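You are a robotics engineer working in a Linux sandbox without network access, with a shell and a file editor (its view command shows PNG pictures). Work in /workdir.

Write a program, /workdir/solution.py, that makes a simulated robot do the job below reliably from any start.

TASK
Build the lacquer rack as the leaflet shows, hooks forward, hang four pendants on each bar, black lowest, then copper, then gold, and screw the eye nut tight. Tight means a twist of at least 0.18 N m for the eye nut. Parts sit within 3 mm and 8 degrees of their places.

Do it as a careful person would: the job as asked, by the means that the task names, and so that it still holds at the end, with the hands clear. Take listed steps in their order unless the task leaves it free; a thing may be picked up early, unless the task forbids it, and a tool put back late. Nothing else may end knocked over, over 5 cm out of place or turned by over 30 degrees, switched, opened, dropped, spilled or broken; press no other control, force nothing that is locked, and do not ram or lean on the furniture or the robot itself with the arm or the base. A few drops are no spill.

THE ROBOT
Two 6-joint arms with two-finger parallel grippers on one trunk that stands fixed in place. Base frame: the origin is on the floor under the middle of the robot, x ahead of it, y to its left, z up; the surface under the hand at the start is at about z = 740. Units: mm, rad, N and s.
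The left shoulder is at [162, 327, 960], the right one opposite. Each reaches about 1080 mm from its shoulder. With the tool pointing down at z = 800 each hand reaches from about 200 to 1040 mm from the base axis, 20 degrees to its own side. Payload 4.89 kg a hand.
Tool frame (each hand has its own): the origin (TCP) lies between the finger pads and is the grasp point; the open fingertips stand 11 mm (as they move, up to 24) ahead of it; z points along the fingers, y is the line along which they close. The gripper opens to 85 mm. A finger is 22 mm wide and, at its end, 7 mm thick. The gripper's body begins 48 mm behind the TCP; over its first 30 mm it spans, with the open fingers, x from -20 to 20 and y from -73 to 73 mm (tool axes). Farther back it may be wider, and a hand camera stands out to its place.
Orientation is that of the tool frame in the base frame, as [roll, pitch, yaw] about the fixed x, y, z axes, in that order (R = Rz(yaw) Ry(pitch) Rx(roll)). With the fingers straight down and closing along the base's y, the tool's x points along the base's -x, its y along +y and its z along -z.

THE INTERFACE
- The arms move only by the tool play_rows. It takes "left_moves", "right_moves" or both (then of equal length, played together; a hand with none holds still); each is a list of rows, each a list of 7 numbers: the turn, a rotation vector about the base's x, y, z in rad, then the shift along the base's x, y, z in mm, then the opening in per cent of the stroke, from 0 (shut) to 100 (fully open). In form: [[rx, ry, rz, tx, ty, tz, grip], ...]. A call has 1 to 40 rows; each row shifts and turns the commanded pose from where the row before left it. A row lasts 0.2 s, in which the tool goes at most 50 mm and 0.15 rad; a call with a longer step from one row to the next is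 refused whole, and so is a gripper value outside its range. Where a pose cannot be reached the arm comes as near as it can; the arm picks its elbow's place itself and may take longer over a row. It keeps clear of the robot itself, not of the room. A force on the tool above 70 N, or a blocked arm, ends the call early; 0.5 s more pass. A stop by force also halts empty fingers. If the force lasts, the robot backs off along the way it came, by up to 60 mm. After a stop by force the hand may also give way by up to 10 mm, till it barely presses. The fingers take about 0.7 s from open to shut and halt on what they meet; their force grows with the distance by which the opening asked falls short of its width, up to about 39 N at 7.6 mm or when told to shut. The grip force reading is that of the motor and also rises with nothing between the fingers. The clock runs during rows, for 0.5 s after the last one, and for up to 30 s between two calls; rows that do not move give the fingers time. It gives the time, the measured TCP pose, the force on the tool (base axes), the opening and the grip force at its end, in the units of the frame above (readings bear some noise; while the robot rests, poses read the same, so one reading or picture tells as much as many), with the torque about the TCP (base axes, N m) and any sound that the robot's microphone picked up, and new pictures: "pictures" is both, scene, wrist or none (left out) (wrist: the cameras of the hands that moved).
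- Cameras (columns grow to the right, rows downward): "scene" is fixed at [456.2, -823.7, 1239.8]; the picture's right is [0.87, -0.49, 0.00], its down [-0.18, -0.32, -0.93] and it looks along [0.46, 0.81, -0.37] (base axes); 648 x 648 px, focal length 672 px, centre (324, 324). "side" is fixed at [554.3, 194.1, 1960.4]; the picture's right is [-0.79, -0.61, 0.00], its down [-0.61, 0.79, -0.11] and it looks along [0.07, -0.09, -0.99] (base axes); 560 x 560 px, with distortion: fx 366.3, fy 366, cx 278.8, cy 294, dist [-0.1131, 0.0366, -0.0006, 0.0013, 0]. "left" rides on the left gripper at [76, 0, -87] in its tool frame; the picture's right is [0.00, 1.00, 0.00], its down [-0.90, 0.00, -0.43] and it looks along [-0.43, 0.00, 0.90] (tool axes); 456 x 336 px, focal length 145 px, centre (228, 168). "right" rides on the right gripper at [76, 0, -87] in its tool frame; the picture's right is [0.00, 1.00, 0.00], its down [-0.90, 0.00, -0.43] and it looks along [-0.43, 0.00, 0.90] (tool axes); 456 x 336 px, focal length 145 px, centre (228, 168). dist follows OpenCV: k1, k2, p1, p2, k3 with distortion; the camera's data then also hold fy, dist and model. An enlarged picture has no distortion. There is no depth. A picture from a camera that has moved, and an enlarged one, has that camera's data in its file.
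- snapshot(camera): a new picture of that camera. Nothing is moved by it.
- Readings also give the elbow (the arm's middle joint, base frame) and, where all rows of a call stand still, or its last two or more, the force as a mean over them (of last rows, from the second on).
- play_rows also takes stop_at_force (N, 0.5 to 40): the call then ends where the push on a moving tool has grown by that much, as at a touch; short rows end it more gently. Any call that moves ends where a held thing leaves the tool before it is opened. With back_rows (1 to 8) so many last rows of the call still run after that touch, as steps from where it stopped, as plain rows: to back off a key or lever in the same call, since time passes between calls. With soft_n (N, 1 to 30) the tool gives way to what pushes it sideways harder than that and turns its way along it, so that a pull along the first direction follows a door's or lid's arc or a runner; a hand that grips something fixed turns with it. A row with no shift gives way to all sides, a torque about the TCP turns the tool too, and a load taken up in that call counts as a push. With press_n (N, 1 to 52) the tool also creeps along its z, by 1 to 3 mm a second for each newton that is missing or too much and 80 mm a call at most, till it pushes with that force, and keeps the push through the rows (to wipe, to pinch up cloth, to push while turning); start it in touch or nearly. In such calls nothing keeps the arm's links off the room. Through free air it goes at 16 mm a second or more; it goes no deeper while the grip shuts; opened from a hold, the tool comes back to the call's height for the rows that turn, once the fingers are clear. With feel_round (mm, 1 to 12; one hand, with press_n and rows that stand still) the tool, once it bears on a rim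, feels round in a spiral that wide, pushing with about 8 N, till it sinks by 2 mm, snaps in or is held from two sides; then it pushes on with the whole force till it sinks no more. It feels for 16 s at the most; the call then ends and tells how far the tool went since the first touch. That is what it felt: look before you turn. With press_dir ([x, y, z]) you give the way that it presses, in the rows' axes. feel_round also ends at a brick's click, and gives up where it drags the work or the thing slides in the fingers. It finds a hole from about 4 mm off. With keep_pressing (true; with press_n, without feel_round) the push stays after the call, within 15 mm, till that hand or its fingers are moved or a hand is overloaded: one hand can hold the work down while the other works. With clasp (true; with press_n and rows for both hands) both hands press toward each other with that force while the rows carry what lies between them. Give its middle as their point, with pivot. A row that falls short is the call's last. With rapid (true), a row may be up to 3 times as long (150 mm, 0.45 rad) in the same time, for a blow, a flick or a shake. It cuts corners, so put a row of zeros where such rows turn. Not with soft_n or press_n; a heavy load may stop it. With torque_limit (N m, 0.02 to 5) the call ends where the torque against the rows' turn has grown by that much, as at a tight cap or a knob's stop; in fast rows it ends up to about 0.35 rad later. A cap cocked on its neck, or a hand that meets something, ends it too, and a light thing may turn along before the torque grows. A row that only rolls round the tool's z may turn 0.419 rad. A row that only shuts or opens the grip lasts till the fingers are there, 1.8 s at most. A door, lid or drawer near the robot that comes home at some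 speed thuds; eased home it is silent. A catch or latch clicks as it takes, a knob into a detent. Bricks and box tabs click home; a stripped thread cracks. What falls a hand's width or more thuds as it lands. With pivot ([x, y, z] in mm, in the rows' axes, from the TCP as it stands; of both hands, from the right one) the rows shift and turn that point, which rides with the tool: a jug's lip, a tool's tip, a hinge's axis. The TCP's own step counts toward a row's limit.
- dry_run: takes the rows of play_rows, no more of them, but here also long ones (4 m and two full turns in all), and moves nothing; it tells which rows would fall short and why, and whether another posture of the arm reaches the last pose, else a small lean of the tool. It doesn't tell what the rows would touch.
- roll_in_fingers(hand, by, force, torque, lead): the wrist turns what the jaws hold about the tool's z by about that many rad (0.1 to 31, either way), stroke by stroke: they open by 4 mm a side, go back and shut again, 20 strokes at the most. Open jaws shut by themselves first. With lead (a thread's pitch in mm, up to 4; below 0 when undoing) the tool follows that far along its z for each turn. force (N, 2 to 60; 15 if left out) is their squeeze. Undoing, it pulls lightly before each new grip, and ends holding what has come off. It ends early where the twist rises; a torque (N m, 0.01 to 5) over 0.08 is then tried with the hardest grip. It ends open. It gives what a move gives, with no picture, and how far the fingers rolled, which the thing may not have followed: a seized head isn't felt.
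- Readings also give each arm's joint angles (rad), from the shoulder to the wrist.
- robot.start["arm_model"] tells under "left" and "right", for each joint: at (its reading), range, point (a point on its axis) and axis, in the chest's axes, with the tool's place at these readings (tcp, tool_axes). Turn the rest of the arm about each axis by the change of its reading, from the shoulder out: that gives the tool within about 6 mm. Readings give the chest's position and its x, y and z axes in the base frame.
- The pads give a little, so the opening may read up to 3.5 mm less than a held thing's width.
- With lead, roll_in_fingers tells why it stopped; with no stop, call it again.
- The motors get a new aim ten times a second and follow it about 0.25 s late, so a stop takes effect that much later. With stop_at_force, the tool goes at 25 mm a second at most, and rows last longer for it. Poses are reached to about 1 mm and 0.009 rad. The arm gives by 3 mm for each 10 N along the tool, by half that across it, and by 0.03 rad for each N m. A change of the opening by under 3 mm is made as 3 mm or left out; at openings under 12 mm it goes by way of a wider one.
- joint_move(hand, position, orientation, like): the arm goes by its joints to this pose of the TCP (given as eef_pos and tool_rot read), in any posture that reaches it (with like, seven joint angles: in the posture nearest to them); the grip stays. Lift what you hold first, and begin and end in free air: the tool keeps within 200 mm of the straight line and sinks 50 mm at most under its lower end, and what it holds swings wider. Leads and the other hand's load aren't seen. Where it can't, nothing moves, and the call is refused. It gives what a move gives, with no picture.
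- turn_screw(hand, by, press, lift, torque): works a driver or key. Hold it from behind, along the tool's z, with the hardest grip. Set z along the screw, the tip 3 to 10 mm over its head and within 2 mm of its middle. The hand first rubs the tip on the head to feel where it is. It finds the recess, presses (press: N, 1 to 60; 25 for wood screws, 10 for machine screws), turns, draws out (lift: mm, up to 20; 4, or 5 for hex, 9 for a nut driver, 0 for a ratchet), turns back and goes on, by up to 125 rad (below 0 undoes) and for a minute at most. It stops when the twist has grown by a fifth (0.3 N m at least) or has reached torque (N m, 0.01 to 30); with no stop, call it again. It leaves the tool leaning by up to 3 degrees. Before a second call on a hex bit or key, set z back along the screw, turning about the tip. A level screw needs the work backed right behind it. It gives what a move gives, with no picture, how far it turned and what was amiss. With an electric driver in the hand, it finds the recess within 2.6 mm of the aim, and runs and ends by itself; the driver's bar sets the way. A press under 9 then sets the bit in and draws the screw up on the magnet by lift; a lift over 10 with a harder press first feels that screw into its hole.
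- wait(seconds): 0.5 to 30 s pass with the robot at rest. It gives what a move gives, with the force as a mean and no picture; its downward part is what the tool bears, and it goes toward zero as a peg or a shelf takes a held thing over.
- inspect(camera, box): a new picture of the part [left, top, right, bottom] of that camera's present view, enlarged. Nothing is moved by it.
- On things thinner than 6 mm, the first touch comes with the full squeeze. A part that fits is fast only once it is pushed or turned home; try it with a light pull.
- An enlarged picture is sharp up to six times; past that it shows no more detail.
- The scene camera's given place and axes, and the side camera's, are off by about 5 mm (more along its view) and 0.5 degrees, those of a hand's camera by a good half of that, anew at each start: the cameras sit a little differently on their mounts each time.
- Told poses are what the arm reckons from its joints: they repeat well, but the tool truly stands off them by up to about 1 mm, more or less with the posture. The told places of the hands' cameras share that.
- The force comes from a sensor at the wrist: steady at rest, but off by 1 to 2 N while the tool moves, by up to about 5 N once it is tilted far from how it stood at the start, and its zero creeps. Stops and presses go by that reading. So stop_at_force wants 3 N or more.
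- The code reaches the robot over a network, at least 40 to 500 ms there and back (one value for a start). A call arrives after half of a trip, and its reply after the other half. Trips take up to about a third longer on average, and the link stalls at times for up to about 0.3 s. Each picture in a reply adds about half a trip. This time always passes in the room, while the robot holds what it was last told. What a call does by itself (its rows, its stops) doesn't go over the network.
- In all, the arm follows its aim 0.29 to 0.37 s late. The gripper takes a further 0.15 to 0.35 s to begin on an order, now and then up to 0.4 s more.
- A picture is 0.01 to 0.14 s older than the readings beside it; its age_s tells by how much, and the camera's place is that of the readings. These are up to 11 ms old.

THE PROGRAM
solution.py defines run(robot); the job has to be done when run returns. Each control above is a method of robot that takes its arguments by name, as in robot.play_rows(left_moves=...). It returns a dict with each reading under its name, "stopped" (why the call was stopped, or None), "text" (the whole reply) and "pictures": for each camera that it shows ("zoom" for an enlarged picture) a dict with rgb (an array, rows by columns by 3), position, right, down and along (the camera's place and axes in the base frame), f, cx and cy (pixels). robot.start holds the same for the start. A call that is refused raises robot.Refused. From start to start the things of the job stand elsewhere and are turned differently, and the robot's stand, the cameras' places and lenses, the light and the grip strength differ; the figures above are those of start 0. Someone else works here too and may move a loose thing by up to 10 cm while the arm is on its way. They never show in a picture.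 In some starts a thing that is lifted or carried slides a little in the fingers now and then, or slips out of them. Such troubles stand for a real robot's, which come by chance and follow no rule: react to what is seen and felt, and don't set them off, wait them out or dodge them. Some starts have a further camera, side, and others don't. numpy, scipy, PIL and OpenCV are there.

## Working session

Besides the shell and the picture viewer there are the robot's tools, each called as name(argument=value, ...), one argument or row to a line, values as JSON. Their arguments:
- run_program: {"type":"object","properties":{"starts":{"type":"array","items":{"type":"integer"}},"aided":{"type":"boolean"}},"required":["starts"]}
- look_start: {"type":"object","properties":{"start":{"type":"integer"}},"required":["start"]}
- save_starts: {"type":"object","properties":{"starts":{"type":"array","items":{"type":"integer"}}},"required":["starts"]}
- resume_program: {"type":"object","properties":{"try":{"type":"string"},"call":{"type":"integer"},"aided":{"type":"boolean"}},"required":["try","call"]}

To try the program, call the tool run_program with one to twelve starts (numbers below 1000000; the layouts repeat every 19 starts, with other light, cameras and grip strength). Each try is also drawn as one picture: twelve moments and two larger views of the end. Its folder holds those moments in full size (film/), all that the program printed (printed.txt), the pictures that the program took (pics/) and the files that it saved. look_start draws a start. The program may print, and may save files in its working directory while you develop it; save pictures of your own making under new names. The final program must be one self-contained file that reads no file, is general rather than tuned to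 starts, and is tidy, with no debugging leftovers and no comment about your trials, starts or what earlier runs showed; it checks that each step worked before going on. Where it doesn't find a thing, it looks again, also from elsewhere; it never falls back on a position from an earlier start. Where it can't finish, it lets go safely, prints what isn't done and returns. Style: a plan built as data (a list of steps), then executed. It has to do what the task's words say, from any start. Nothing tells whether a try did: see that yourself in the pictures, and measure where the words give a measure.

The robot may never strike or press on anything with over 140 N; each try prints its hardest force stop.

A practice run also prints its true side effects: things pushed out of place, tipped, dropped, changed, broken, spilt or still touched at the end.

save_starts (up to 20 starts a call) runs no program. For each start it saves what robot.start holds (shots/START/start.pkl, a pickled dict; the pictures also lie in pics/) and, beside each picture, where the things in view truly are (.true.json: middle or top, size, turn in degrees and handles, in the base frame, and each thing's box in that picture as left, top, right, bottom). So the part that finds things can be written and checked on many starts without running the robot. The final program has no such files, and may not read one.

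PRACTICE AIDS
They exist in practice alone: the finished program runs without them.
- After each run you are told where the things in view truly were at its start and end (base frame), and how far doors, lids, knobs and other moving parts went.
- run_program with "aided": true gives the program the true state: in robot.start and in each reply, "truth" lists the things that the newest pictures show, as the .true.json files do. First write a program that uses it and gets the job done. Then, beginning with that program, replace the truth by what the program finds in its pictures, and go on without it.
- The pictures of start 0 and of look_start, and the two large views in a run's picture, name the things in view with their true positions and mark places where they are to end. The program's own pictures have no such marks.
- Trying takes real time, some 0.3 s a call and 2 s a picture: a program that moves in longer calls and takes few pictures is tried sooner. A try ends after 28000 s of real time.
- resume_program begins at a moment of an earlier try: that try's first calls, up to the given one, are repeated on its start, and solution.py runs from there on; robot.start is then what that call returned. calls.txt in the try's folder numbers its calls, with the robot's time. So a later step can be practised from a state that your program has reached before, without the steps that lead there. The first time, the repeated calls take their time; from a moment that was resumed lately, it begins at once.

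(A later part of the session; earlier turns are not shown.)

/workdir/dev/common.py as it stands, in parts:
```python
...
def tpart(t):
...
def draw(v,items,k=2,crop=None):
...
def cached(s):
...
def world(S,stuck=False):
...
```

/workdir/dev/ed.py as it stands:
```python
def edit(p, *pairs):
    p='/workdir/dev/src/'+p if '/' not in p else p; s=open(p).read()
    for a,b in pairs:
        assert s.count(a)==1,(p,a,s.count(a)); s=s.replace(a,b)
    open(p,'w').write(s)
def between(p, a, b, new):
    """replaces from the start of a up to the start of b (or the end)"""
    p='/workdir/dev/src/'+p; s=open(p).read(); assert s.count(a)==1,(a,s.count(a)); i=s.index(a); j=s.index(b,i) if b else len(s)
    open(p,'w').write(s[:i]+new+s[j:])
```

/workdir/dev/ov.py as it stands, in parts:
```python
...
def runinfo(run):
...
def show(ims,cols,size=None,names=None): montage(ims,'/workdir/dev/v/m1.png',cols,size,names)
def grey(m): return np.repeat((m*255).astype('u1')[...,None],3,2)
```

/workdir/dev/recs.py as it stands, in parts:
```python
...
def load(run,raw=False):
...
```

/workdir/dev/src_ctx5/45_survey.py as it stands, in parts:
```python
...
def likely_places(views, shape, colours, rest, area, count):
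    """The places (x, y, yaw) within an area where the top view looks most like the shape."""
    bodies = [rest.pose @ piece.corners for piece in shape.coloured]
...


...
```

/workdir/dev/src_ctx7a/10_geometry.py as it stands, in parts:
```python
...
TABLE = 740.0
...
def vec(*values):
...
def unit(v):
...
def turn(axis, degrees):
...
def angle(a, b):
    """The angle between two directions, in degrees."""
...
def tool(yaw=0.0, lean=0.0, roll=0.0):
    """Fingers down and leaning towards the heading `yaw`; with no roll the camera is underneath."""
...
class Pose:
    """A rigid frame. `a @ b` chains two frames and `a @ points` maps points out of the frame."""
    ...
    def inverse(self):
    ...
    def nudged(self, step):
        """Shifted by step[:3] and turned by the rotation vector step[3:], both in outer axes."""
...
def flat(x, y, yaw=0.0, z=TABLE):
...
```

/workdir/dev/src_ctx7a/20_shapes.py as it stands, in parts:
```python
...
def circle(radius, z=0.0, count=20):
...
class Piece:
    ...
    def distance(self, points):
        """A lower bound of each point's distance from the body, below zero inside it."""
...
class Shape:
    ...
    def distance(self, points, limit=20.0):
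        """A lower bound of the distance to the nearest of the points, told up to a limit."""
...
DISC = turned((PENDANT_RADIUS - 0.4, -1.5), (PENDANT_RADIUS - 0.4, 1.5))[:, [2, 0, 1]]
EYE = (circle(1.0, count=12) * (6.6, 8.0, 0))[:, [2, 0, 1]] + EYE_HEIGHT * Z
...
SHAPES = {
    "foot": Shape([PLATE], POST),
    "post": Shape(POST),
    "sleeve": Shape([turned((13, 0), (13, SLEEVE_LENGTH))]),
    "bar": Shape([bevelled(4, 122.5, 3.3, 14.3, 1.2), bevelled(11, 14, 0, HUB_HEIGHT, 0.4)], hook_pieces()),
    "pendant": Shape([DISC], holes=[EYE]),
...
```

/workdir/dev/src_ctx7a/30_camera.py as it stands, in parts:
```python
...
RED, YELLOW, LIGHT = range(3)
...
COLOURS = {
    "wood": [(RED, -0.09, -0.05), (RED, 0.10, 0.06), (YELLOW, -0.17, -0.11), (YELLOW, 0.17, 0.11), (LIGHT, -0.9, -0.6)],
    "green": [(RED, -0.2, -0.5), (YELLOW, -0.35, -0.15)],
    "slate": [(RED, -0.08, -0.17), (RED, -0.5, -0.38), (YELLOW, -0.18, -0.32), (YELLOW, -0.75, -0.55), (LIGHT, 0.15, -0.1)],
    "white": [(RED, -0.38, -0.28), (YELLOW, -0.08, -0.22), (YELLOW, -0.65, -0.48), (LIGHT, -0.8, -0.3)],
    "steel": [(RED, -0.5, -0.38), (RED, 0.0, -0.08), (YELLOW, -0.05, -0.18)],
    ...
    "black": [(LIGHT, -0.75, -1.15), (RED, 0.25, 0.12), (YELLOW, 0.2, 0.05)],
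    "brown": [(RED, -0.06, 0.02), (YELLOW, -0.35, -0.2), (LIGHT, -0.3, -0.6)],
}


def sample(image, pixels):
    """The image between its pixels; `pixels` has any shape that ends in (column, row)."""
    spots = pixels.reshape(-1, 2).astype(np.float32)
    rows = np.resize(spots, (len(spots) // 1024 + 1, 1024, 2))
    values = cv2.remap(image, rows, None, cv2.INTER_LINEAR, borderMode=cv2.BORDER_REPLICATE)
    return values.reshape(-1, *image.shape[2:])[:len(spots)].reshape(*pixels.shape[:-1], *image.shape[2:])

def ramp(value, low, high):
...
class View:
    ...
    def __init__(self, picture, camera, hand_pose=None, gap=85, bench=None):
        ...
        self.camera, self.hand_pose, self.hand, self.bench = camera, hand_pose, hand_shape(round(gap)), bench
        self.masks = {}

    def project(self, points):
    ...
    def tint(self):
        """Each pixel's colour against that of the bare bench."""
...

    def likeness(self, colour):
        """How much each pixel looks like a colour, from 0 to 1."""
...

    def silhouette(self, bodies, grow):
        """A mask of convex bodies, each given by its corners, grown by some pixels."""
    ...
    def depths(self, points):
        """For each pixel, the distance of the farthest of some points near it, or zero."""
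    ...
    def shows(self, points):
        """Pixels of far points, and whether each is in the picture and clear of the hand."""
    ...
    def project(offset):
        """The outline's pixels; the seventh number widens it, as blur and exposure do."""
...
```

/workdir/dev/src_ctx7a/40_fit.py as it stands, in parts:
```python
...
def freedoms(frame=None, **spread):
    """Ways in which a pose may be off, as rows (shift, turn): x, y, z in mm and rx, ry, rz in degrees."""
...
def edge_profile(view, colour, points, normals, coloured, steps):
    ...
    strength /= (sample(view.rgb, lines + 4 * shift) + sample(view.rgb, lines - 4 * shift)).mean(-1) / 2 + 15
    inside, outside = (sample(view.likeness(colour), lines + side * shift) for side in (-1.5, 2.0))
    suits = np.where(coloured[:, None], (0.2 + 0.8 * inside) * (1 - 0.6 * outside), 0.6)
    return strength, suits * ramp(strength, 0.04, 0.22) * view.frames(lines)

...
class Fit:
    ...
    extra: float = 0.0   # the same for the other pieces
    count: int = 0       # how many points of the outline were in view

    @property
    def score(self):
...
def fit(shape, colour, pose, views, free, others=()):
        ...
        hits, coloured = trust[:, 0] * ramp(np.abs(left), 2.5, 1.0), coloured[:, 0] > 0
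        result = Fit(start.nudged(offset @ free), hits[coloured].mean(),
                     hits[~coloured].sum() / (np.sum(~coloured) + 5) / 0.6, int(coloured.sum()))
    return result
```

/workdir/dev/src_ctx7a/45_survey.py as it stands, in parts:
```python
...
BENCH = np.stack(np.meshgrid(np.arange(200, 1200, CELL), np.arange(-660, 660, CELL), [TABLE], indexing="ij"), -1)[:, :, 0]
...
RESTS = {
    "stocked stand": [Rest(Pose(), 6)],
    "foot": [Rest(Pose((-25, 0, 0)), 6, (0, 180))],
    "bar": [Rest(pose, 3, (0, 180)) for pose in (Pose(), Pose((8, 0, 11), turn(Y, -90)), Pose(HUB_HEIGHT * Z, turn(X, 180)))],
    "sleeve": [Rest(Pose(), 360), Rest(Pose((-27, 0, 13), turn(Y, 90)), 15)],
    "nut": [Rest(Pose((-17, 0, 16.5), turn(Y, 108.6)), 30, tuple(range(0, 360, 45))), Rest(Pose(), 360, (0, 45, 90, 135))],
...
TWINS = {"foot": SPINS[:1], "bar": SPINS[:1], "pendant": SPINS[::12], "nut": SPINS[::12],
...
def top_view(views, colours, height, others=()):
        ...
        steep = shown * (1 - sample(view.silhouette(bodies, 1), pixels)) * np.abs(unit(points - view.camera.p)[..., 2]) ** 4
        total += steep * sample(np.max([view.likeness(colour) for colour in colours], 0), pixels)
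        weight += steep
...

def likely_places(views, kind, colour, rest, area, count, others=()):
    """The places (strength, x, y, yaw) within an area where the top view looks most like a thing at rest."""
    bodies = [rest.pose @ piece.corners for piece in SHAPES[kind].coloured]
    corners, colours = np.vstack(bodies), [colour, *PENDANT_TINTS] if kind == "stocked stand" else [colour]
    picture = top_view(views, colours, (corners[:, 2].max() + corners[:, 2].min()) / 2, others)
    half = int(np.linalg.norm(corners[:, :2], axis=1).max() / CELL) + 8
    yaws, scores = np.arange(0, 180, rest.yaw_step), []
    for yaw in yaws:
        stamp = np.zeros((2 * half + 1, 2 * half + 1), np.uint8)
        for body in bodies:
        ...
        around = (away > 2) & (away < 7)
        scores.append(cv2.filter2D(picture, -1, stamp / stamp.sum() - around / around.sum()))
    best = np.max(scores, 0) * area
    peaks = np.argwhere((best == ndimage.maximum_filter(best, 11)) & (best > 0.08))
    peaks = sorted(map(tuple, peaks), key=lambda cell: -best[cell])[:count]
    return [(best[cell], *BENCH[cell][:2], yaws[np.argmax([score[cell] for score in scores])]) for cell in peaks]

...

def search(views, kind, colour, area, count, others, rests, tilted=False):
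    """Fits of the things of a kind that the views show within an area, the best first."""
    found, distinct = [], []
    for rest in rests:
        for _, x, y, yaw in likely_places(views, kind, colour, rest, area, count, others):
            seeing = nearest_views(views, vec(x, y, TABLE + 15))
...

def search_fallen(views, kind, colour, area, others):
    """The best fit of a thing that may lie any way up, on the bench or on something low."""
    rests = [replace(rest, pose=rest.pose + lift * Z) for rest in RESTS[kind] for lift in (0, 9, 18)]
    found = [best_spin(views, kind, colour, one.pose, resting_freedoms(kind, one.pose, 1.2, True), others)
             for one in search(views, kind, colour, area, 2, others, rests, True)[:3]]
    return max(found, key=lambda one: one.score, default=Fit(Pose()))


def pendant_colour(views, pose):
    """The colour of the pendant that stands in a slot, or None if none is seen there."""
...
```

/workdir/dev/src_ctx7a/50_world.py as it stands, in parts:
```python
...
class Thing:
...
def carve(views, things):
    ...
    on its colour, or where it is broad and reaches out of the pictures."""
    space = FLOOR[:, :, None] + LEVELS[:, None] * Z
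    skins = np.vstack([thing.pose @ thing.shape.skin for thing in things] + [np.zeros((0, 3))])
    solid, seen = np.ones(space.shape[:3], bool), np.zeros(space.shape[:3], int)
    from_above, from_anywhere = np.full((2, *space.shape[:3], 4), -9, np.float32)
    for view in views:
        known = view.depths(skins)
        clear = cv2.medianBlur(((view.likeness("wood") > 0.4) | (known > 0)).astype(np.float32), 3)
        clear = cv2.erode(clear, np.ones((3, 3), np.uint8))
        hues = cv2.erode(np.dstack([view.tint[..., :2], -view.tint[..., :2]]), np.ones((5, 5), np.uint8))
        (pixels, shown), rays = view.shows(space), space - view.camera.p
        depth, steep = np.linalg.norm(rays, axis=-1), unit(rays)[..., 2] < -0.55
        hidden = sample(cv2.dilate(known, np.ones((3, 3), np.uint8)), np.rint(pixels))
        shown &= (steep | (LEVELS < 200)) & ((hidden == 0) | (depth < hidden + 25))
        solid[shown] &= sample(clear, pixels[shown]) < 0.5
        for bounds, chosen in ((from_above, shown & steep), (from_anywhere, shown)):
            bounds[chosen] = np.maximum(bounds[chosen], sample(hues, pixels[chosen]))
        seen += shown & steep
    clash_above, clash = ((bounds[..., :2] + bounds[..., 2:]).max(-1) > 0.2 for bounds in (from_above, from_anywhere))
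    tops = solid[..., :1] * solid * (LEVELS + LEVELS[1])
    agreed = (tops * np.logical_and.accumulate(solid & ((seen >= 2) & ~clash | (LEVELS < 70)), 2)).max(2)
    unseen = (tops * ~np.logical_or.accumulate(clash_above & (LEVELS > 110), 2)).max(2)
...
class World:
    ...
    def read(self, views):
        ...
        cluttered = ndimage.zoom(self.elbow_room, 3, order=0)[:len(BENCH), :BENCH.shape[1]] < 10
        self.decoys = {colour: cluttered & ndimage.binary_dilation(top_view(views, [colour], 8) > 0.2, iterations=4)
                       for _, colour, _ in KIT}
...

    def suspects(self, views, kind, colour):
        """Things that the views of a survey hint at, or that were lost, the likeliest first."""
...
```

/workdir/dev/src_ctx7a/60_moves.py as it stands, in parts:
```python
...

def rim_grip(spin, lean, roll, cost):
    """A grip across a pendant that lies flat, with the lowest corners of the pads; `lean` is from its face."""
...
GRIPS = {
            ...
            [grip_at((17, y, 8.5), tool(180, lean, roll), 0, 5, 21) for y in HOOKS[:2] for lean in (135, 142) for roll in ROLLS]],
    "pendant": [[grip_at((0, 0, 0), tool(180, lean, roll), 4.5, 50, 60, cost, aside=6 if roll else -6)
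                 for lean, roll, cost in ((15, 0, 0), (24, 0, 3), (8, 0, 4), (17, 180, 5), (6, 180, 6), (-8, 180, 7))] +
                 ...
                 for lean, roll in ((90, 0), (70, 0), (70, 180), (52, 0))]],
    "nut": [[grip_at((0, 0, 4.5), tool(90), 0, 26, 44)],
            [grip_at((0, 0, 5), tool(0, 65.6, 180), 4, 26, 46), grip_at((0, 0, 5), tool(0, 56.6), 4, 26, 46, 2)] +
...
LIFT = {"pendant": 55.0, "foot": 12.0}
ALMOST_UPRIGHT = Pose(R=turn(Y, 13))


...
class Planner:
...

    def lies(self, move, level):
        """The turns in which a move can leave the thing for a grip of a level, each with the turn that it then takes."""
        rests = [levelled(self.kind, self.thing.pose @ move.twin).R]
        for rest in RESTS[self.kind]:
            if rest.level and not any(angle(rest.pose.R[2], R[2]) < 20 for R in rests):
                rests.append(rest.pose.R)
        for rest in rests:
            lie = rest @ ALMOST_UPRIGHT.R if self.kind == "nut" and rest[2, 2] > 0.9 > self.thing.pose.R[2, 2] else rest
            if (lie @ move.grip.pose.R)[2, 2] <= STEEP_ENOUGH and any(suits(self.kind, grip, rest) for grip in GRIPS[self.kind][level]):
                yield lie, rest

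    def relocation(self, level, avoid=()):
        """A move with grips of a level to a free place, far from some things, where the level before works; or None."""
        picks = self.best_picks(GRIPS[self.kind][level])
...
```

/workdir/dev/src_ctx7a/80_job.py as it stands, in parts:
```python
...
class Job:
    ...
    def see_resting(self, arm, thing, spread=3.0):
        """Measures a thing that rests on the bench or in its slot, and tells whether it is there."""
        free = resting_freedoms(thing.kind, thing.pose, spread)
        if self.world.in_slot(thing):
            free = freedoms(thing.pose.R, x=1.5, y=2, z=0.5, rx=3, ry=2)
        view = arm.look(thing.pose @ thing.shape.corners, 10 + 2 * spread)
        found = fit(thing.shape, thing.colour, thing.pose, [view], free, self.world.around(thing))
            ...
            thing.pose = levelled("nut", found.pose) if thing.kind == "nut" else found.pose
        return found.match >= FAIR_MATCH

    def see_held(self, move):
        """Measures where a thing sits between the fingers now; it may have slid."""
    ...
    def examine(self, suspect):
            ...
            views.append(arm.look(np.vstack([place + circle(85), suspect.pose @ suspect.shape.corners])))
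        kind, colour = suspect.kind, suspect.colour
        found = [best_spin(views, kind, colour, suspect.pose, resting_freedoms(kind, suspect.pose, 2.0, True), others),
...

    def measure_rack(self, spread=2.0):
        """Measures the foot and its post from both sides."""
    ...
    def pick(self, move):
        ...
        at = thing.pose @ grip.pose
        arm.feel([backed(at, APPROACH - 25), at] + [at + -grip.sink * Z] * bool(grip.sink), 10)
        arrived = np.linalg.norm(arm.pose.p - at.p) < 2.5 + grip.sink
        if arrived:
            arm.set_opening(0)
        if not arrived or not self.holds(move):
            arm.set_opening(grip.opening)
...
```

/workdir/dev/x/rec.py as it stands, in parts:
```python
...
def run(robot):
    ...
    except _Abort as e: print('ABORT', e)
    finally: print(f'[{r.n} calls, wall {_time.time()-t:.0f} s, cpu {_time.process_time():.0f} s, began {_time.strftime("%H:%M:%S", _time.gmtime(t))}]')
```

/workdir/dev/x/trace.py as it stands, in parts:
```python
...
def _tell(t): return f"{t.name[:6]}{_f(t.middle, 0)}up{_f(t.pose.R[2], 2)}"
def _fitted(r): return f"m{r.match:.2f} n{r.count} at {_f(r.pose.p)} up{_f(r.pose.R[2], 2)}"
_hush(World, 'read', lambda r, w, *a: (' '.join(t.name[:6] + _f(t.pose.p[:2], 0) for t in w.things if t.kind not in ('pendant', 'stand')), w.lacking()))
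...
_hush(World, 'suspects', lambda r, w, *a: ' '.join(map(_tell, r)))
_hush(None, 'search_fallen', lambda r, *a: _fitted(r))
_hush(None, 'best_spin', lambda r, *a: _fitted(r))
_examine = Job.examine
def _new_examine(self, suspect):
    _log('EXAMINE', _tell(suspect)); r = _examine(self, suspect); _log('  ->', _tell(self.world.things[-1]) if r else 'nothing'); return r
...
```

View /workdir/runs/021_start5/film.png

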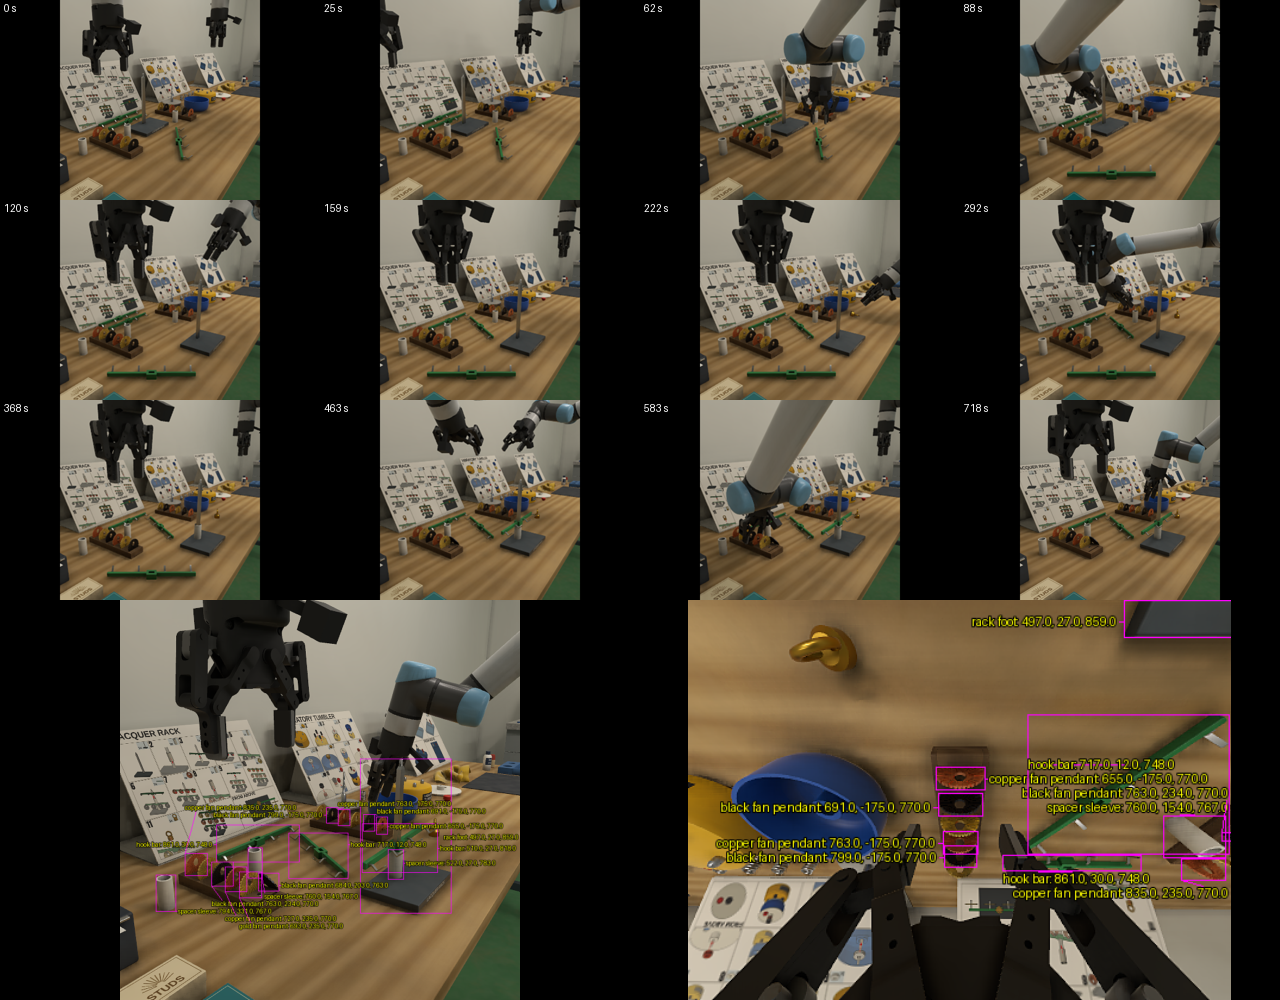

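```bash
cd /workdir && free -m | head -2; cat > /tmp/t1.py <<'EOF'
exec(open('/workdir/dev/ov.py').read())
ims=[]
def P(p,up,n=X):
    z=unit(vec(*up)); x=unit(n-(n@z)*z); return Pose(p,np.c_[x,np.cross(z,x),z])
for run,calls,pose in (('021_start12',(215,217,219),P((690.9,-180.6,764.9),(-.05,0,-1))),('021_start10',(257,259,261),P((741.2,-325.2,763.4),(.02,.46,-.89)))):
    V=runinfo(run)
    for c in calls:
        v=V[c]; ims.append(draw(v,[(SHAPES['pendant'],pose)],k=2,crop=400))
    ims.append(cv2.resize(grey(v.likeness('black')),(400,300)))
show(ims,4)
EOF
python3 /tmp/t1.py
```

```text
               total        used        free      shared  buff/cache   available
Mem:            3987         359        3650          13         201        3627
```

View /workdir/dev/v/m1.png

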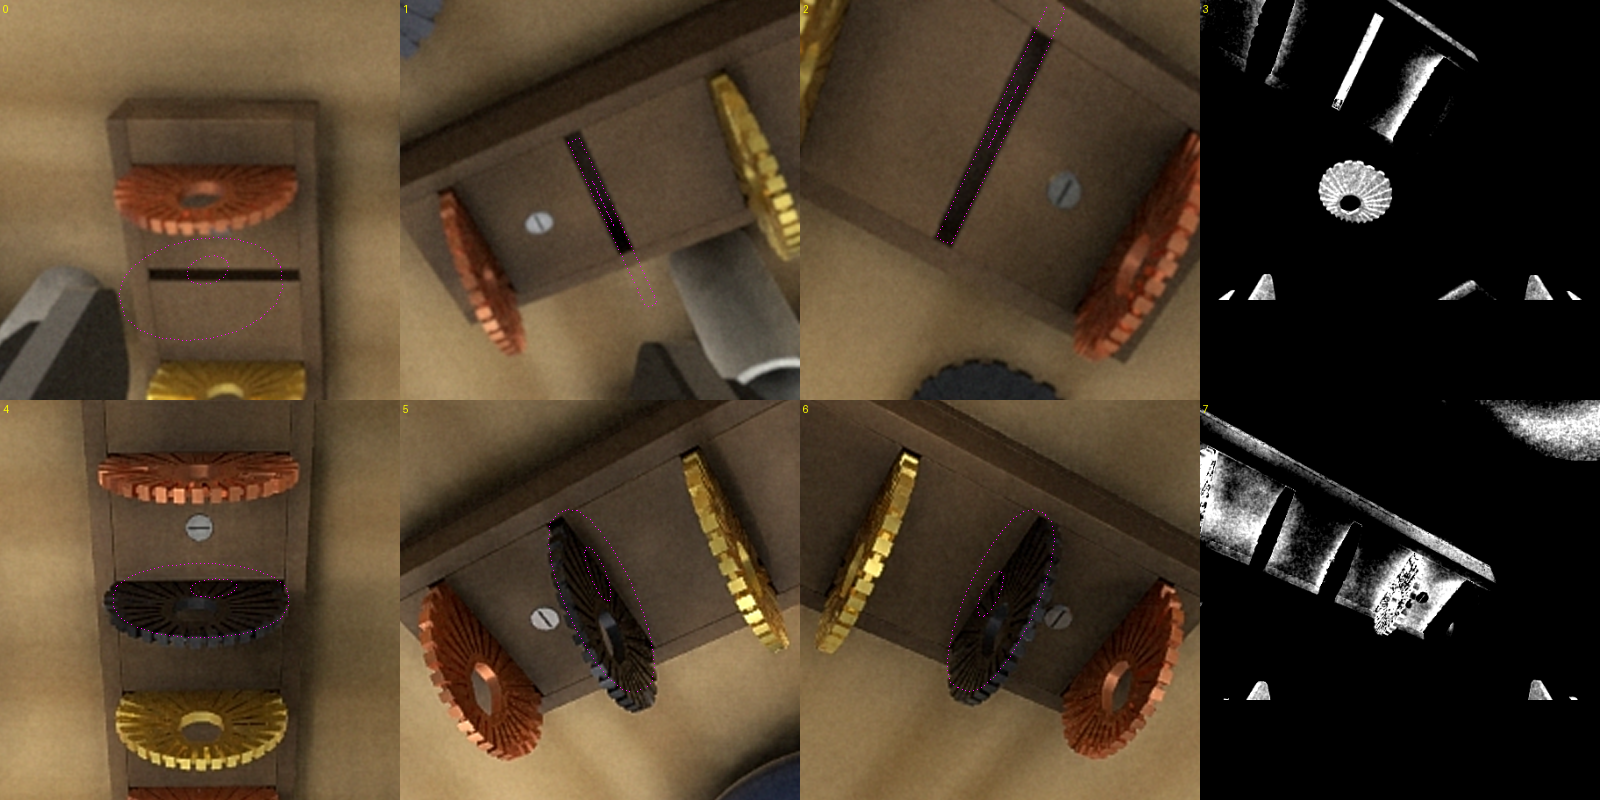

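```bash
cd /workdir && cat > /tmp/e5.py <<'EOF'
exec(open('/workdir/dev/ed.py').read())
edit('30_camera.py',
('''    "brown": [''','''    "grey": [(RED, -0.03, -0.12), (RED, -0.5, -0.38), (YELLOW, -0.12, -0.28), (YELLOW, -0.8, -0.62), (LIGHT, 0.25, 0.0)],
    "brown": ['''),
('''(LIGHT, -0.3, -0.6)],
}
''','''(LIGHT, -0.3, -0.6)],
}
# Glossy lacquer that faces the light takes on a second colour.
SHEENS = {"black": "grey"}


def shades(colour):
    """The sets of colours that a thing of a colour may show."""
    return [(colour,)] + [(colour, SHEENS.get(colour))] * (colour in SHEENS)
'''))
between('30_camera.py','    def likeness(self','    def silhouette','''    def likeness(self, *colours):
        """How much each pixel looks like any of some colours, from 0 to 1."""
        if colours not in self.masks:
            ramps = [[ramp(self.tint[..., channel], *ends) for channel, *ends in COLOURS[colour]] for colour in colours]
            self.masks[colours] = np.max([np.prod(factors, 0) for factors in ramps], 0)
        return self.masks[colours]

''')
edit('40_fit.py',
('''    inside, outside = (sample(view.likeness(colour), lines + side * shift) for side in (-1.5, 2.0))
    suits = np.where(coloured[:, None], (0.2 + 0.8 * inside) * (1 - 0.6 * outside), 0.6)
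''','''    masks = [view.likeness(*shade) for shade in shades(colour)]
    suits = [(0.2 + 0.8 * sample(mask, lines - 1.5 * shift)) * (1 - 0.6 * sample(mask, lines + 2 * shift)) for mask in masks]
    suits = np.where(coloured[:, None], np.max(suits, 0), 0.6)
'''),
('''    count: int = 0       # how many points of the outline were in view
''','''    count: int = 0       # how many points of the outline were in view
    worst: float = 0.0   # the match in the worst view
'''),
('''        result = Fit(start.nudged(offset @ free), hits[coloured].mean(),
                     hits[~coloured].sum() / (np.sum(~coloured) + 5) / 0.6, int(coloured.sum()))
''','''        each = np.split(hits, np.cumsum([len(part) for part in gathered])[:-1])
        result = Fit(start.nudged(offset @ free), hits[coloured].mean(), hits[~coloured].sum() / (np.sum(~coloured) + 5) / 0.6,
                     int(coloured.sum()), min((part.sum() + 5) / (len(part) + 10) for part in each))
'''))
edit('45_survey.py',
('sample(np.max([view.likeness(colour) for colour in colours], 0), pixels)','sample(view.likeness(*colours), pixels)'),
('''def likely_places(views, kind, colour, rest, area, count, others=()):''','''def likely_places(views, kind, colours, rest, area, count, others=()):'''),
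('''    corners, colours = np.vstack(bodies), [colour, *PENDANT_TINTS] if kind == "stocked stand" else [colour]
''','''    corners, colours = np.vstack(bodies), [*colours, *PENDANT_TINTS] if kind == "stocked stand" else colours
'''),
('''    for rest in rests:
        for _, x, y, yaw in likely_places(views, kind, colour, rest, area, count, others):''','''    for rest, shade in itertools.product(rests, shades(colour)):
        for _, x, y, yaw in likely_places(views, kind, shade, rest, area, count, others):'''))
between('45_survey.py','def search_fallen(','def pendant_colour','''def search_fallen(views, kind, colour, area, others):
    """Fits of a thing that may lie any way up, on the bench or on something low."""
    rests = [replace(rest, pose=rest.pose + lift * Z) for rest in RESTS[kind] for lift in (0, 9, 18)]
    found = [one for one in search(views, kind, colour, area, 2, others, rests, True) if lies_free(kind, one.pose, others)]
    return [best_spin(views, kind, colour, one.pose, resting_freedoms(kind, one.pose, 1.2, True), others) for one in found[:3]]


''')
edit('45_survey.py',('''def search_fallen(''','''def lies_free(kind, pose, others):
    """Whether a thing at a pose stays out of the bench and of some other things."""
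    skin = pose @ SHAPES[kind].skin
    return skin[:, 2].min() > TABLE - 4 and all(shape.distance(place.inverse() @ skin, 1.0) > -3.5 for shape, place in others)


def search_fallen('''),
('''def search(views, kind''','''def slot_freedoms(pose):
    return freedoms(pose.R, x=1.5, y=2, z=0.5, rx=3, ry=2)


def search(views, kind'''))
edit('50_world.py',('top_view(views, [colour], 8) > 0.2','top_view(views, shades(colour)[-1], 8) > 0.2'))
edit('80_job.py',
('''        free = resting_freedoms(thing.kind, thing.pose, spread)
        if self.world.in_slot(thing):
            free = freedoms(thing.pose.R, x=1.5, y=2, z=0.5, rx=3, ry=2)
''','''        in_slot = self.world.in_slot(thing)
        free = slot_freedoms(thing.pose) if in_slot else resting_freedoms(thing.kind, thing.pose, spread)
'''),
('''        return found.match >= FAIR_MATCH

    def see_held''','''        return found.match >= (POOR_MATCH if in_slot else FAIR_MATCH)

    def see_held'''),
('''        arm.feel([backed(at, APPROACH - 25), at] + [at + -grip.sink * Z] * bool(grip.sink), 10)
        arrived = np.linalg.norm(arm.pose.p - at.p) < 2.5 + grip.sink
        if arrived:
            arm.set_opening(0)
''','''        for way in [backed(at, APPROACH - 25), at], [at]:
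            arm.feel(way + [at + -grip.sink * Z] * bool(grip.sink), 10)
            if arrived := np.linalg.norm(arm.pose.p - at.p) < 2.5 + grip.sink:
                arm.set_opening(0)
                break
'''))
between('80_job.py','''        kind, colour = suspect.kind, suspect.colour''','    def measure_rack','''        return world.identify(views, suspect)

''')
edit('50_world.py',('''    def suspects(self''','''    def identify(self, views, suspect):
        """Enters a thing of a suspect's kind as it lies, if close views show one round it."""
        kind, colour, others = suspect.kind, suspect.colour, self.around(suspect)
        found = search_fallen(views, kind, colour, self.unexplained(colour) & within(suspect.middle, 120), others)
        found.append(best_spin(views, kind, colour, suspect.pose, resting_freedoms(kind, suspect.pose, 2.0, True), others))
        found = [one for one in found if lies_free(kind, one.pose, others)]
        for slot in self.slots() if kind == "pendant" else ():
            if np.linalg.norm(slot.p - suspect.middle) < 90 and self.is_new(Thing(kind, colour, slot)):
                found.append(best_spin(views, kind, colour, slot, slot_freedoms(slot), others))
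        for one in sorted(found, key=lambda one: -one.score):
            if one.match >= FAIR_MATCH and one.worst >= 0.25 and self.is_new(thing := Thing(kind, colour, one.pose)):
                self.settle(thing)
                self.things.append(thing)
                return True
        return False

    def suspects(self'''))
# grips
between('60_moves.py','def rim_grip(','ROLLS = ','''def disc_grip(spin, lean, roll, cost):
    """A grip across a pendant that stands; `lean` is from its face."""
    return grip_at((0, 0, 0), turn(X, spin) @ tool(180, lean, roll), 4.5, 50, 60, cost, 6 if roll else -6)


def rim_grip(spin, lean, roll, cost):
    """A grip across a pendant that lies flat, with the lowest corners of the pads."""
    corner = 0 if lean == 90 else -11 * math.cos(math.radians(roll))
    grip = grip_at(turn(X, spin) @ (0.7, 0, 1), turn(X, spin) @ tool(180, lean, roll), 0, 50, 60, cost, corner)
    return replace(grip, sink=6.0)


''')
between('60_moves.py','    "pendant": [[grip_at','    "nut": [[','''    "pendant": [[disc_grip(0, *how) for how in ((15, 0, 0), (24, 0, 3), (8, 0, 4), (17, 180, 5), (6, 180, 6), (-8, 180, 7))] +
                [disc_grip(spin, lean, 0, 6 + abs(spin) / 10) for spin in (-24, -12, 12, 24) for lean in (15, 24)] +
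                [rim_grip(spin, lean, 0, 6 + abs(spin) / 10 + (60 - lean) / 10) for spin in (0, -20, 20) for lean in (60, 50)],
                [disc_grip(spin, lean, roll, 1 + roll / 90) for spin in range(0, 360, 10)
                 for lean, roll in ((15, 0), (24, 0), (40, 0), (60, 0), (10, 180))] +
                [rim_grip(spin, lean, roll, 2 + (90 - lean) / 10) for spin in range(0, 360, 20)
                 for lean, roll in ((90, 0), (70, 0), (70, 180), (52, 0))]],
''')
edit('60_moves.py',('ALMOST_UPRIGHT = Pose(R=turn(Y, 13))\n','MOST_TIP = {"nut": 13.0, "pendant": 65.0}   # how far from a rest a thing may be let go, and still fall into it\n'))
between('60_moves.py','    def lies(self','    def relocation','''    def lies(self, move, level):
        """The turns in which a move can leave the thing for a grip of a level, each with the turn that it then takes."""
        rests = [levelled(self.kind, self.thing.pose @ move.twin).R]
        for rest, twin in itertools.product(RESTS[self.kind], TWINS[self.kind][:2]):
            if rest.level and not any(angle((rest.pose @ twin).R[2], R[2]) < 20 for R in rests):
                rests.append((rest.pose @ twin).R)
        for rest in rests:
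            along = rest @ move.grip.pose.R[:, 2]
            lie = turn(np.cross(along, -Z) + 1e-9, np.clip(angle(along, -Z) - 45, 0, MOST_TIP.get(self.kind, 0))) @ rest
            if (lie @ move.grip.pose.R)[2, 2] <= STEEP_ENOUGH and any(suits(self.kind, grip, rest) for grip in GRIPS[self.kind][level]):
                yield lie, rest

''')
edit('/workdir/dev/x/trace.py',("_hush(None, 'search_fallen', lambda r, *a: _fitted(r))","_hush(None, 'search_fallen', lambda r, *a: ' | '.join(map(_fitted, r[:2])))"),
('f"m{r.match:.2f} n{r.count} at','f"m{r.match:.2f}/{r.worst:.2f} n{r.count} at'))
edit('/workdir/dev/x/rec.py',("cpu {_time.process_time():.0f} s, began {_time.strftime(\"%H:%M:%S\", _time.gmtime(t))}]","cpu {_time.process_time():.0f} s, {__import__(\"resource\").getrusage(0).ru_maxrss // 1024} MB]"))
EOF
python3 /tmp/e5.py && cat > /tmp/t2.py <<'EOF'
exec(open('/workdir/dev/common.py').read())
import resource
rss=lambda: resource.getrusage(0).ru_maxrss//1024
print(rss()); V=cached(5); print(rss()); W=World(); _c=carve
def carve(*a):
    print('before carve',rss()); t=time.time(); r=_c(*a); print('after',rss(),time.time()-t); return r
W.read(V); print(rss(),W.lacking())
EOF
OMP_NUM_THREADS=1 python3 /tmp/t2.py
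```

```text
126
152
before carve 335
after 465 2.1640915870666504
465 []
```

```bash
cd /workdir && cat > /tmp/e6.py <<'EOF'
exec(open('/workdir/dev/ed.py').read())
edit('45_survey.py',
('''    yaws, scores = np.arange(0, 180, rest.yaw_step), []
    for yaw in yaws:
''','''    best, yaws = np.zeros((2, *picture.shape))
    for yaw in np.arange(0, 180, rest.yaw_step):
'''),
('''        scores.append(cv2.filter2D(picture, -1, stamp / stamp.sum() - around / around.sum()))
    best = np.max(scores, 0) * area
''','''        score = area * cv2.filter2D(picture, -1, stamp / stamp.sum() - around / around.sum())
        yaws[score > best], best = yaw, np.maximum(best, score)
'''),
('''    return [(best[cell], *BENCH[cell][:2], yaws[np.argmax([score[cell] for score in scores])]) for cell in peaks]''',
'''    return [(*BENCH[cell][:2], yaws[cell]) for cell in peaks]'''),
('The places (strength, x, y, yaw)','The places (x, y, yaw)'),
('for _, x, y, yaw in likely','for x, y, yaw in likely'))
between('50_world.py','    space = FLOOR[:, :, None]','    tops = solid','''    skins = np.vstack([thing.pose @ thing.shape.skin for thing in things] + [np.zeros((0, 3))])
    size = (*FLOOR.shape[:2], len(LEVELS))
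    solid, seen = np.ones(size, bool), np.zeros(size, np.uint8)
    from_above, from_anywhere = np.full((2, *size, 4), -9, np.float16)
    for view in views:
        known = view.depths(skins)
        clear = cv2.medianBlur(((view.likeness("wood") > 0.4) | (known > 0)).astype(np.float32), 3)
        clear, known = cv2.erode(clear, np.ones((3, 3), np.uint8)), cv2.dilate(known, np.ones((3, 3), np.uint8))
        hues = cv2.erode(np.dstack([view.tint[..., :2], -view.tint[..., :2]]), np.ones((5, 5), np.uint8))
        for layer, level in enumerate(LEVELS):
            (pixels, shown), rays = view.shows(FLOOR + level * Z), FLOOR + level * Z - view.camera.p
            depth, steep, hidden = np.linalg.norm(rays, axis=-1), unit(rays)[..., 2] < -0.55, sample(known, np.rint(pixels))
            shown &= (steep | (level < 200)) & ((hidden == 0) | (depth < hidden + 25))
            solid[shown, layer] &= sample(clear, pixels[shown]) < 0.5
            for bounds, chosen in ((from_above, shown & steep), (from_anywhere, shown)):
                bounds[chosen, layer] = np.maximum(bounds[chosen, layer], sample(hues, pixels[chosen]))
            seen[:, :, layer] += shown & steep
    clash_above, clash = ((bounds[..., :2] + bounds[..., 2:]).max(-1) > 0.2 for bounds in (from_above, from_anywhere))
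''')
EOF
python3 /tmp/e6.py; cat >> /tmp/t2.py <<'EOF'
print(len(W.clutter))
EOF
OMP_NUM_THREADS=1 python3 /tmp/t2.py
```

```text
126
152
before carve 275
after 298 2.7873785495758057
298 []
17276
```

```bash
cd /workdir && cat > /tmp/e7.py <<'EOF'
exec(open('/workdir/dev/ed.py').read())
between('30_camera.py','    def likeness(self','    def silhouette','''    @functools.lru_cache(maxsize=12)
    def likeness(self, *colours):
        """How much each pixel looks like any of some colours, from 0 to 1."""
        ramps = [[ramp(self.tint[..., channel], *ends) for channel, *ends in COLOURS[colour]] for colour in colours]
        return np.max([np.prod(factors, 0) for factors in ramps], 0)

''')
edit('30_camera.py',('        self.masks = {}\n',''))
edit('/workdir/dev/x/trace.py',('''_examine = Job.examine
''','''def _dump(owner, name):
    old = getattr(owner, name)
    def new(w, views, *a):
        import pickle
        P = lambda p: p and (p.p, p.R); T = lambda t: (t.kind, t.colour, P(t.pose), P(t.seat), t.sure)
        pickle.dump((list(map(T, w.things)), list(map(T, w.lost)), np.packbits(w.bench), {c: np.packbits(d) for c, d in w.decoys.items()}, w.clutter.astype('f4'), w.elbow_room.astype('f4'),
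                     [T(x) if isinstance(x, Thing) else x for x in a]), open(f"{name}{_S['job'].arms['left'].robot.n}.pkl", 'wb'))
        return old(w, views, *a)
    setattr(owner, name, new)
_dump(World, 'identify'); _dump(World, 'suspects'); _dump(World, 'map_clutter') if 0 else None
_examine = Job.examine
'''))
EOF
python3 /tmp/e7.py; OMP_NUM_THREADS=1 python3 /tmp/t2.py | tail -2; cat >> dev/ov.py <<'EOF'
def dumped(run,name,n):
    """the world and arguments as they were at identify/suspects call n"""
    T,L,b,d,c,e,a=pickle.load(open(f'/workdir/runs/{run}/{name}{n}.pkl','rb')); w=World()
    U=lambda m: np.unpackbits(m)[:BENCH[...,0].size].reshape(BENCH.shape[:2])>0
    mk=lambda t: Thing(t[0],t[1],Pose(*t[2]),t[3] and Pose(*t[3]),t[4])
    w.things,w.lost,w.bench,w.decoys,w.clutter,w.elbow_room=list(map(mk,T)),list(map(mk,L)),U(b),{k:U(m) for k,m in d.items()},c.astype(float),e.astype(float)
    return w,[mk(x) if isinstance(x,tuple) else x for x in a]
def last_views(run,n,k):
    V=runinfo(run); return [V[c] for c in sorted(V) if c<=n][-k:]
def tell(t): return f"{t.name} {t.middle.round(1)} up{t.pose.R[2].round(2)}"
EOF
cat > /tmp/t3.py <<'EOF'
exec(open('/workdir/dev/ov.py').read())
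def world_at(run,n,target):
    V=runinfo(run); w=World(); w.read([v for c,v in V.items() if c<25 and 225<v.focal<240])
    seen={}
    for name,kw,r in [c for c in recs.load(run,raw=True) if not isinstance(c[2],str)][max(0,n-45):n+1]:
        for t in r.get('truth',[]) or []:
            seen[t['name'],tuple(np.round(np.array(t['centre'])/8))]=t
    things=[t for t in w.things if t.kind=='stand' or t.colour in('gold','copper') and t.kind=='pendant']
    for t in seen.values():
        k,p=tpart(t)
        if k in('foot','bar','sleeve'): things.append(Thing(k,dict(foot='slate',bar='green',sleeve='white')[k],p))
        elif k=='black' and np.linalg.norm(p.p-target)>20: things.append(Thing('pendant','black',p))
    w.things=things; return w
for run,n,hint,target in [('021_start12',219,(638,-126,769),(655,-95,742)),('021_start10',261,(738,-325,770),(741,-326,770)),('021_start3',235,(642,-232,769),(675,-188,742)),('021_start4',233,(497,69,770),(554,192,742)),('021_start9',229,(398,35,770),(398,36,764)),('021_start5',200,(683,203,765),(684,203,763))][int(sys.argv[1])::2]:
    w=world_at(run,n,vec(*target)); t=time.time(); views=last_views(run,n,3)
    _b=best_spin
    def best_spin(*a):
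        r=_b(*a); print(f'    m{r.match:.2f}/{r.worst:.2f} n{r.count}',r.pose.p.round(1),r.pose.R[2].round(2)); return r
    ok=w.identify(views,Thing('pendant','black',Pose(hint))); best_spin=_b
    print(run,target,ok and tell(w.things[-1]),f'{time.time()-t:.0f}s',flush=True)
    runinfo.cache_clear()
EOF
export OMP_NUM_THREADS=1 OPENBLAS_NUM_THREADS=1; (python3 /tmp/t3.py 0 > /tmp/a.txt 2>&1 & python3 /tmp/t3.py 1 > /tmp/b.txt 2>&1; wait); cat /tmp/a.txt /tmp/b.txt
```

```text
247 []
17276
    m0.90/0.85 n510 [654.4 -95.6 741.7] [ 1.   -0.01 -0.02]
    m0.90/0.86 n509 [654.4 -95.6 741.6] [ 1.   -0.01 -0.02]
    m0.90/0.85 n510 [654.4 -95.6 741.7] [ 1.   -0.01 -0.02]
    m0.08/0.05 n426 [ 638.6 -124.   769.6] [-0.02 -1.    0.02]
    m0.51/0.18 n408 [ 691.3 -175.1  770. ] [-0.04  0.89 -0.46]
021_start12 (655, -95, 742) black pendant [654.4 -95.6 741.5] up[ 1. -0.  0.] 10s
    m0.87/0.81 n523 [ 674.7 -187.7  741.7] [ 1.    0.02 -0.01]
    m0.87/0.81 n523 [ 674.7 -187.7  741.7] [ 1.    0.02 -0.01]
    m0.87/0.81 n523 [ 674.7 -187.7  741.8] [ 1.    0.02 -0.02]
    m0.01/0.03 n431 [ 641.9 -232.4  768.9] [-0.   -0.87  0.5 ]
021_start3 (675, -188, 742) black pendant [ 674.7 -187.7  741.5] up[ 1. -0. -0.] 9s
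    m0.64/0.59 n429 [398.2  37.  762.9] [-0.01  0.01  1.  ]
    m0.64/0.58 n430 [398.2  37.  762.9] [ 0.01 -0.01  1.  ]
    m0.55/0.52 n429 [398.6  38.5 763.1] [0.1 0.  1. ]
    m0.18/0.17 n423 [402.6  31.7 771.6] [ 0.02 -0.86  0.51]
021_start9 (398, 36, 764) black pendant [398.2  37.  764.6] up[-0.01  0.01  1.  ] 8s
    m0.37/0.31 n459 [ 743.2 -326.9  783.8] [ 0.2   0.98 -0.02]
    m0.36/0.31 n459 [ 742.4 -323.6  783.4] [ 0.17 -0.84  0.52]
    m0.25/0.08 n305 [ 784.7 -415.1  758.6] [ 0.63 -0.56  0.54]
    m0.64/0.54 n267 [ 740.6 -326.5  768.3] [-0.01  0.   -1.  ]
    m0.58/0.51 n282 [ 740.4 -326.6  769.3] [-0.02  0.56 -0.83]
021_start10 (741, -326, 770) black pendant [ 740.4 -326.6  769.3] up[-0.02  0.56 -0.83] 9s
    m0.93/0.88 n211 [554.  193.  740.4] [1.   0.03 0.03]
    m0.93/0.88 n211 [554.  193.  740.4] [1.   0.03 0.03]
    m0.47/0.11 n227 [540.6 177.4 767.8] [ 0.97 -0.    0.24]
    m0.26/0.17 n387 [496.6  68.3 770.6] [-0.16 -0.87 -0.47]
021_start4 (554, 192, 742) black pendant [554.  193.  741.5] up[ 1.  0. -0.] 7s
    m0.62/0.59 n392 [683.6 203.2 762.8] [ 0.4  -0.53 -0.75]
    m0.62/0.59 n392 [683.6 203.2 762.8] [ 0.4  -0.53 -0.75]
    m0.62/0.59 n391 [683.6 203.2 762.7] [ 0.4  -0.53 -0.75]
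    m0.20/0.16 n296 [682.  203.3 764.1] [ 0.13 -0.02 -0.99]
    m0.12/0.11 n329 [655.4 236.  770. ] [-0.    1.   -0.01]
021_start5 (684, 203, 763) black pendant [683.6 203.2 763.1] up[ 0.4  -0.53 -0.75] 9s
```

```bash
cd /workdir && cat > /tmp/t4.py <<'EOF'
exec(open('/workdir/dev/ov.py').read())
ims=[]
for run,calls,p in (('021_start4',(235,277),(554,192.6,741.5)),('021_start3',(237,231),(674.7,-187.7,741.5))):
    V=runinfo(run)
    for c in calls:
        if c not in V: c=min(V,key=lambda k:abs(k-c))
        v=V[c]; pose=flat(p[0],p[1])@RESTS['pendant'][0].pose
        f=best_spin([v],'pendant','black',pose,freedoms(x=2,y=2),[]); pose=f.pose
        g=np.arange(-30,30,.125); P=pose@np.stack(np.broadcast_arrays(1.0,g[None,:],-g[:,None]),-1)
        im=np.ascontiguousarray(sample(v.raw.astype('f4'),v.project(P)).astype('u1'))
        for q in np.vstack([DISC,EYE]): cv2.circle(im,(int((q[1]+30)*8),int((30-q[2])*8)),2,(255,0,255),-1)
        for k in range(0,480,40): im[k,::4]=(0,255,255); im[::4,k]=(0,255,255)
        ims.append(im); print(c,f.match)
show(ims,4)
EOF
python3 /tmp/t4.py
```

```text
235 0.6997943205444986
277 0.8517928426605106
237 0.6165062966966256
231 0.8999778062693832
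```

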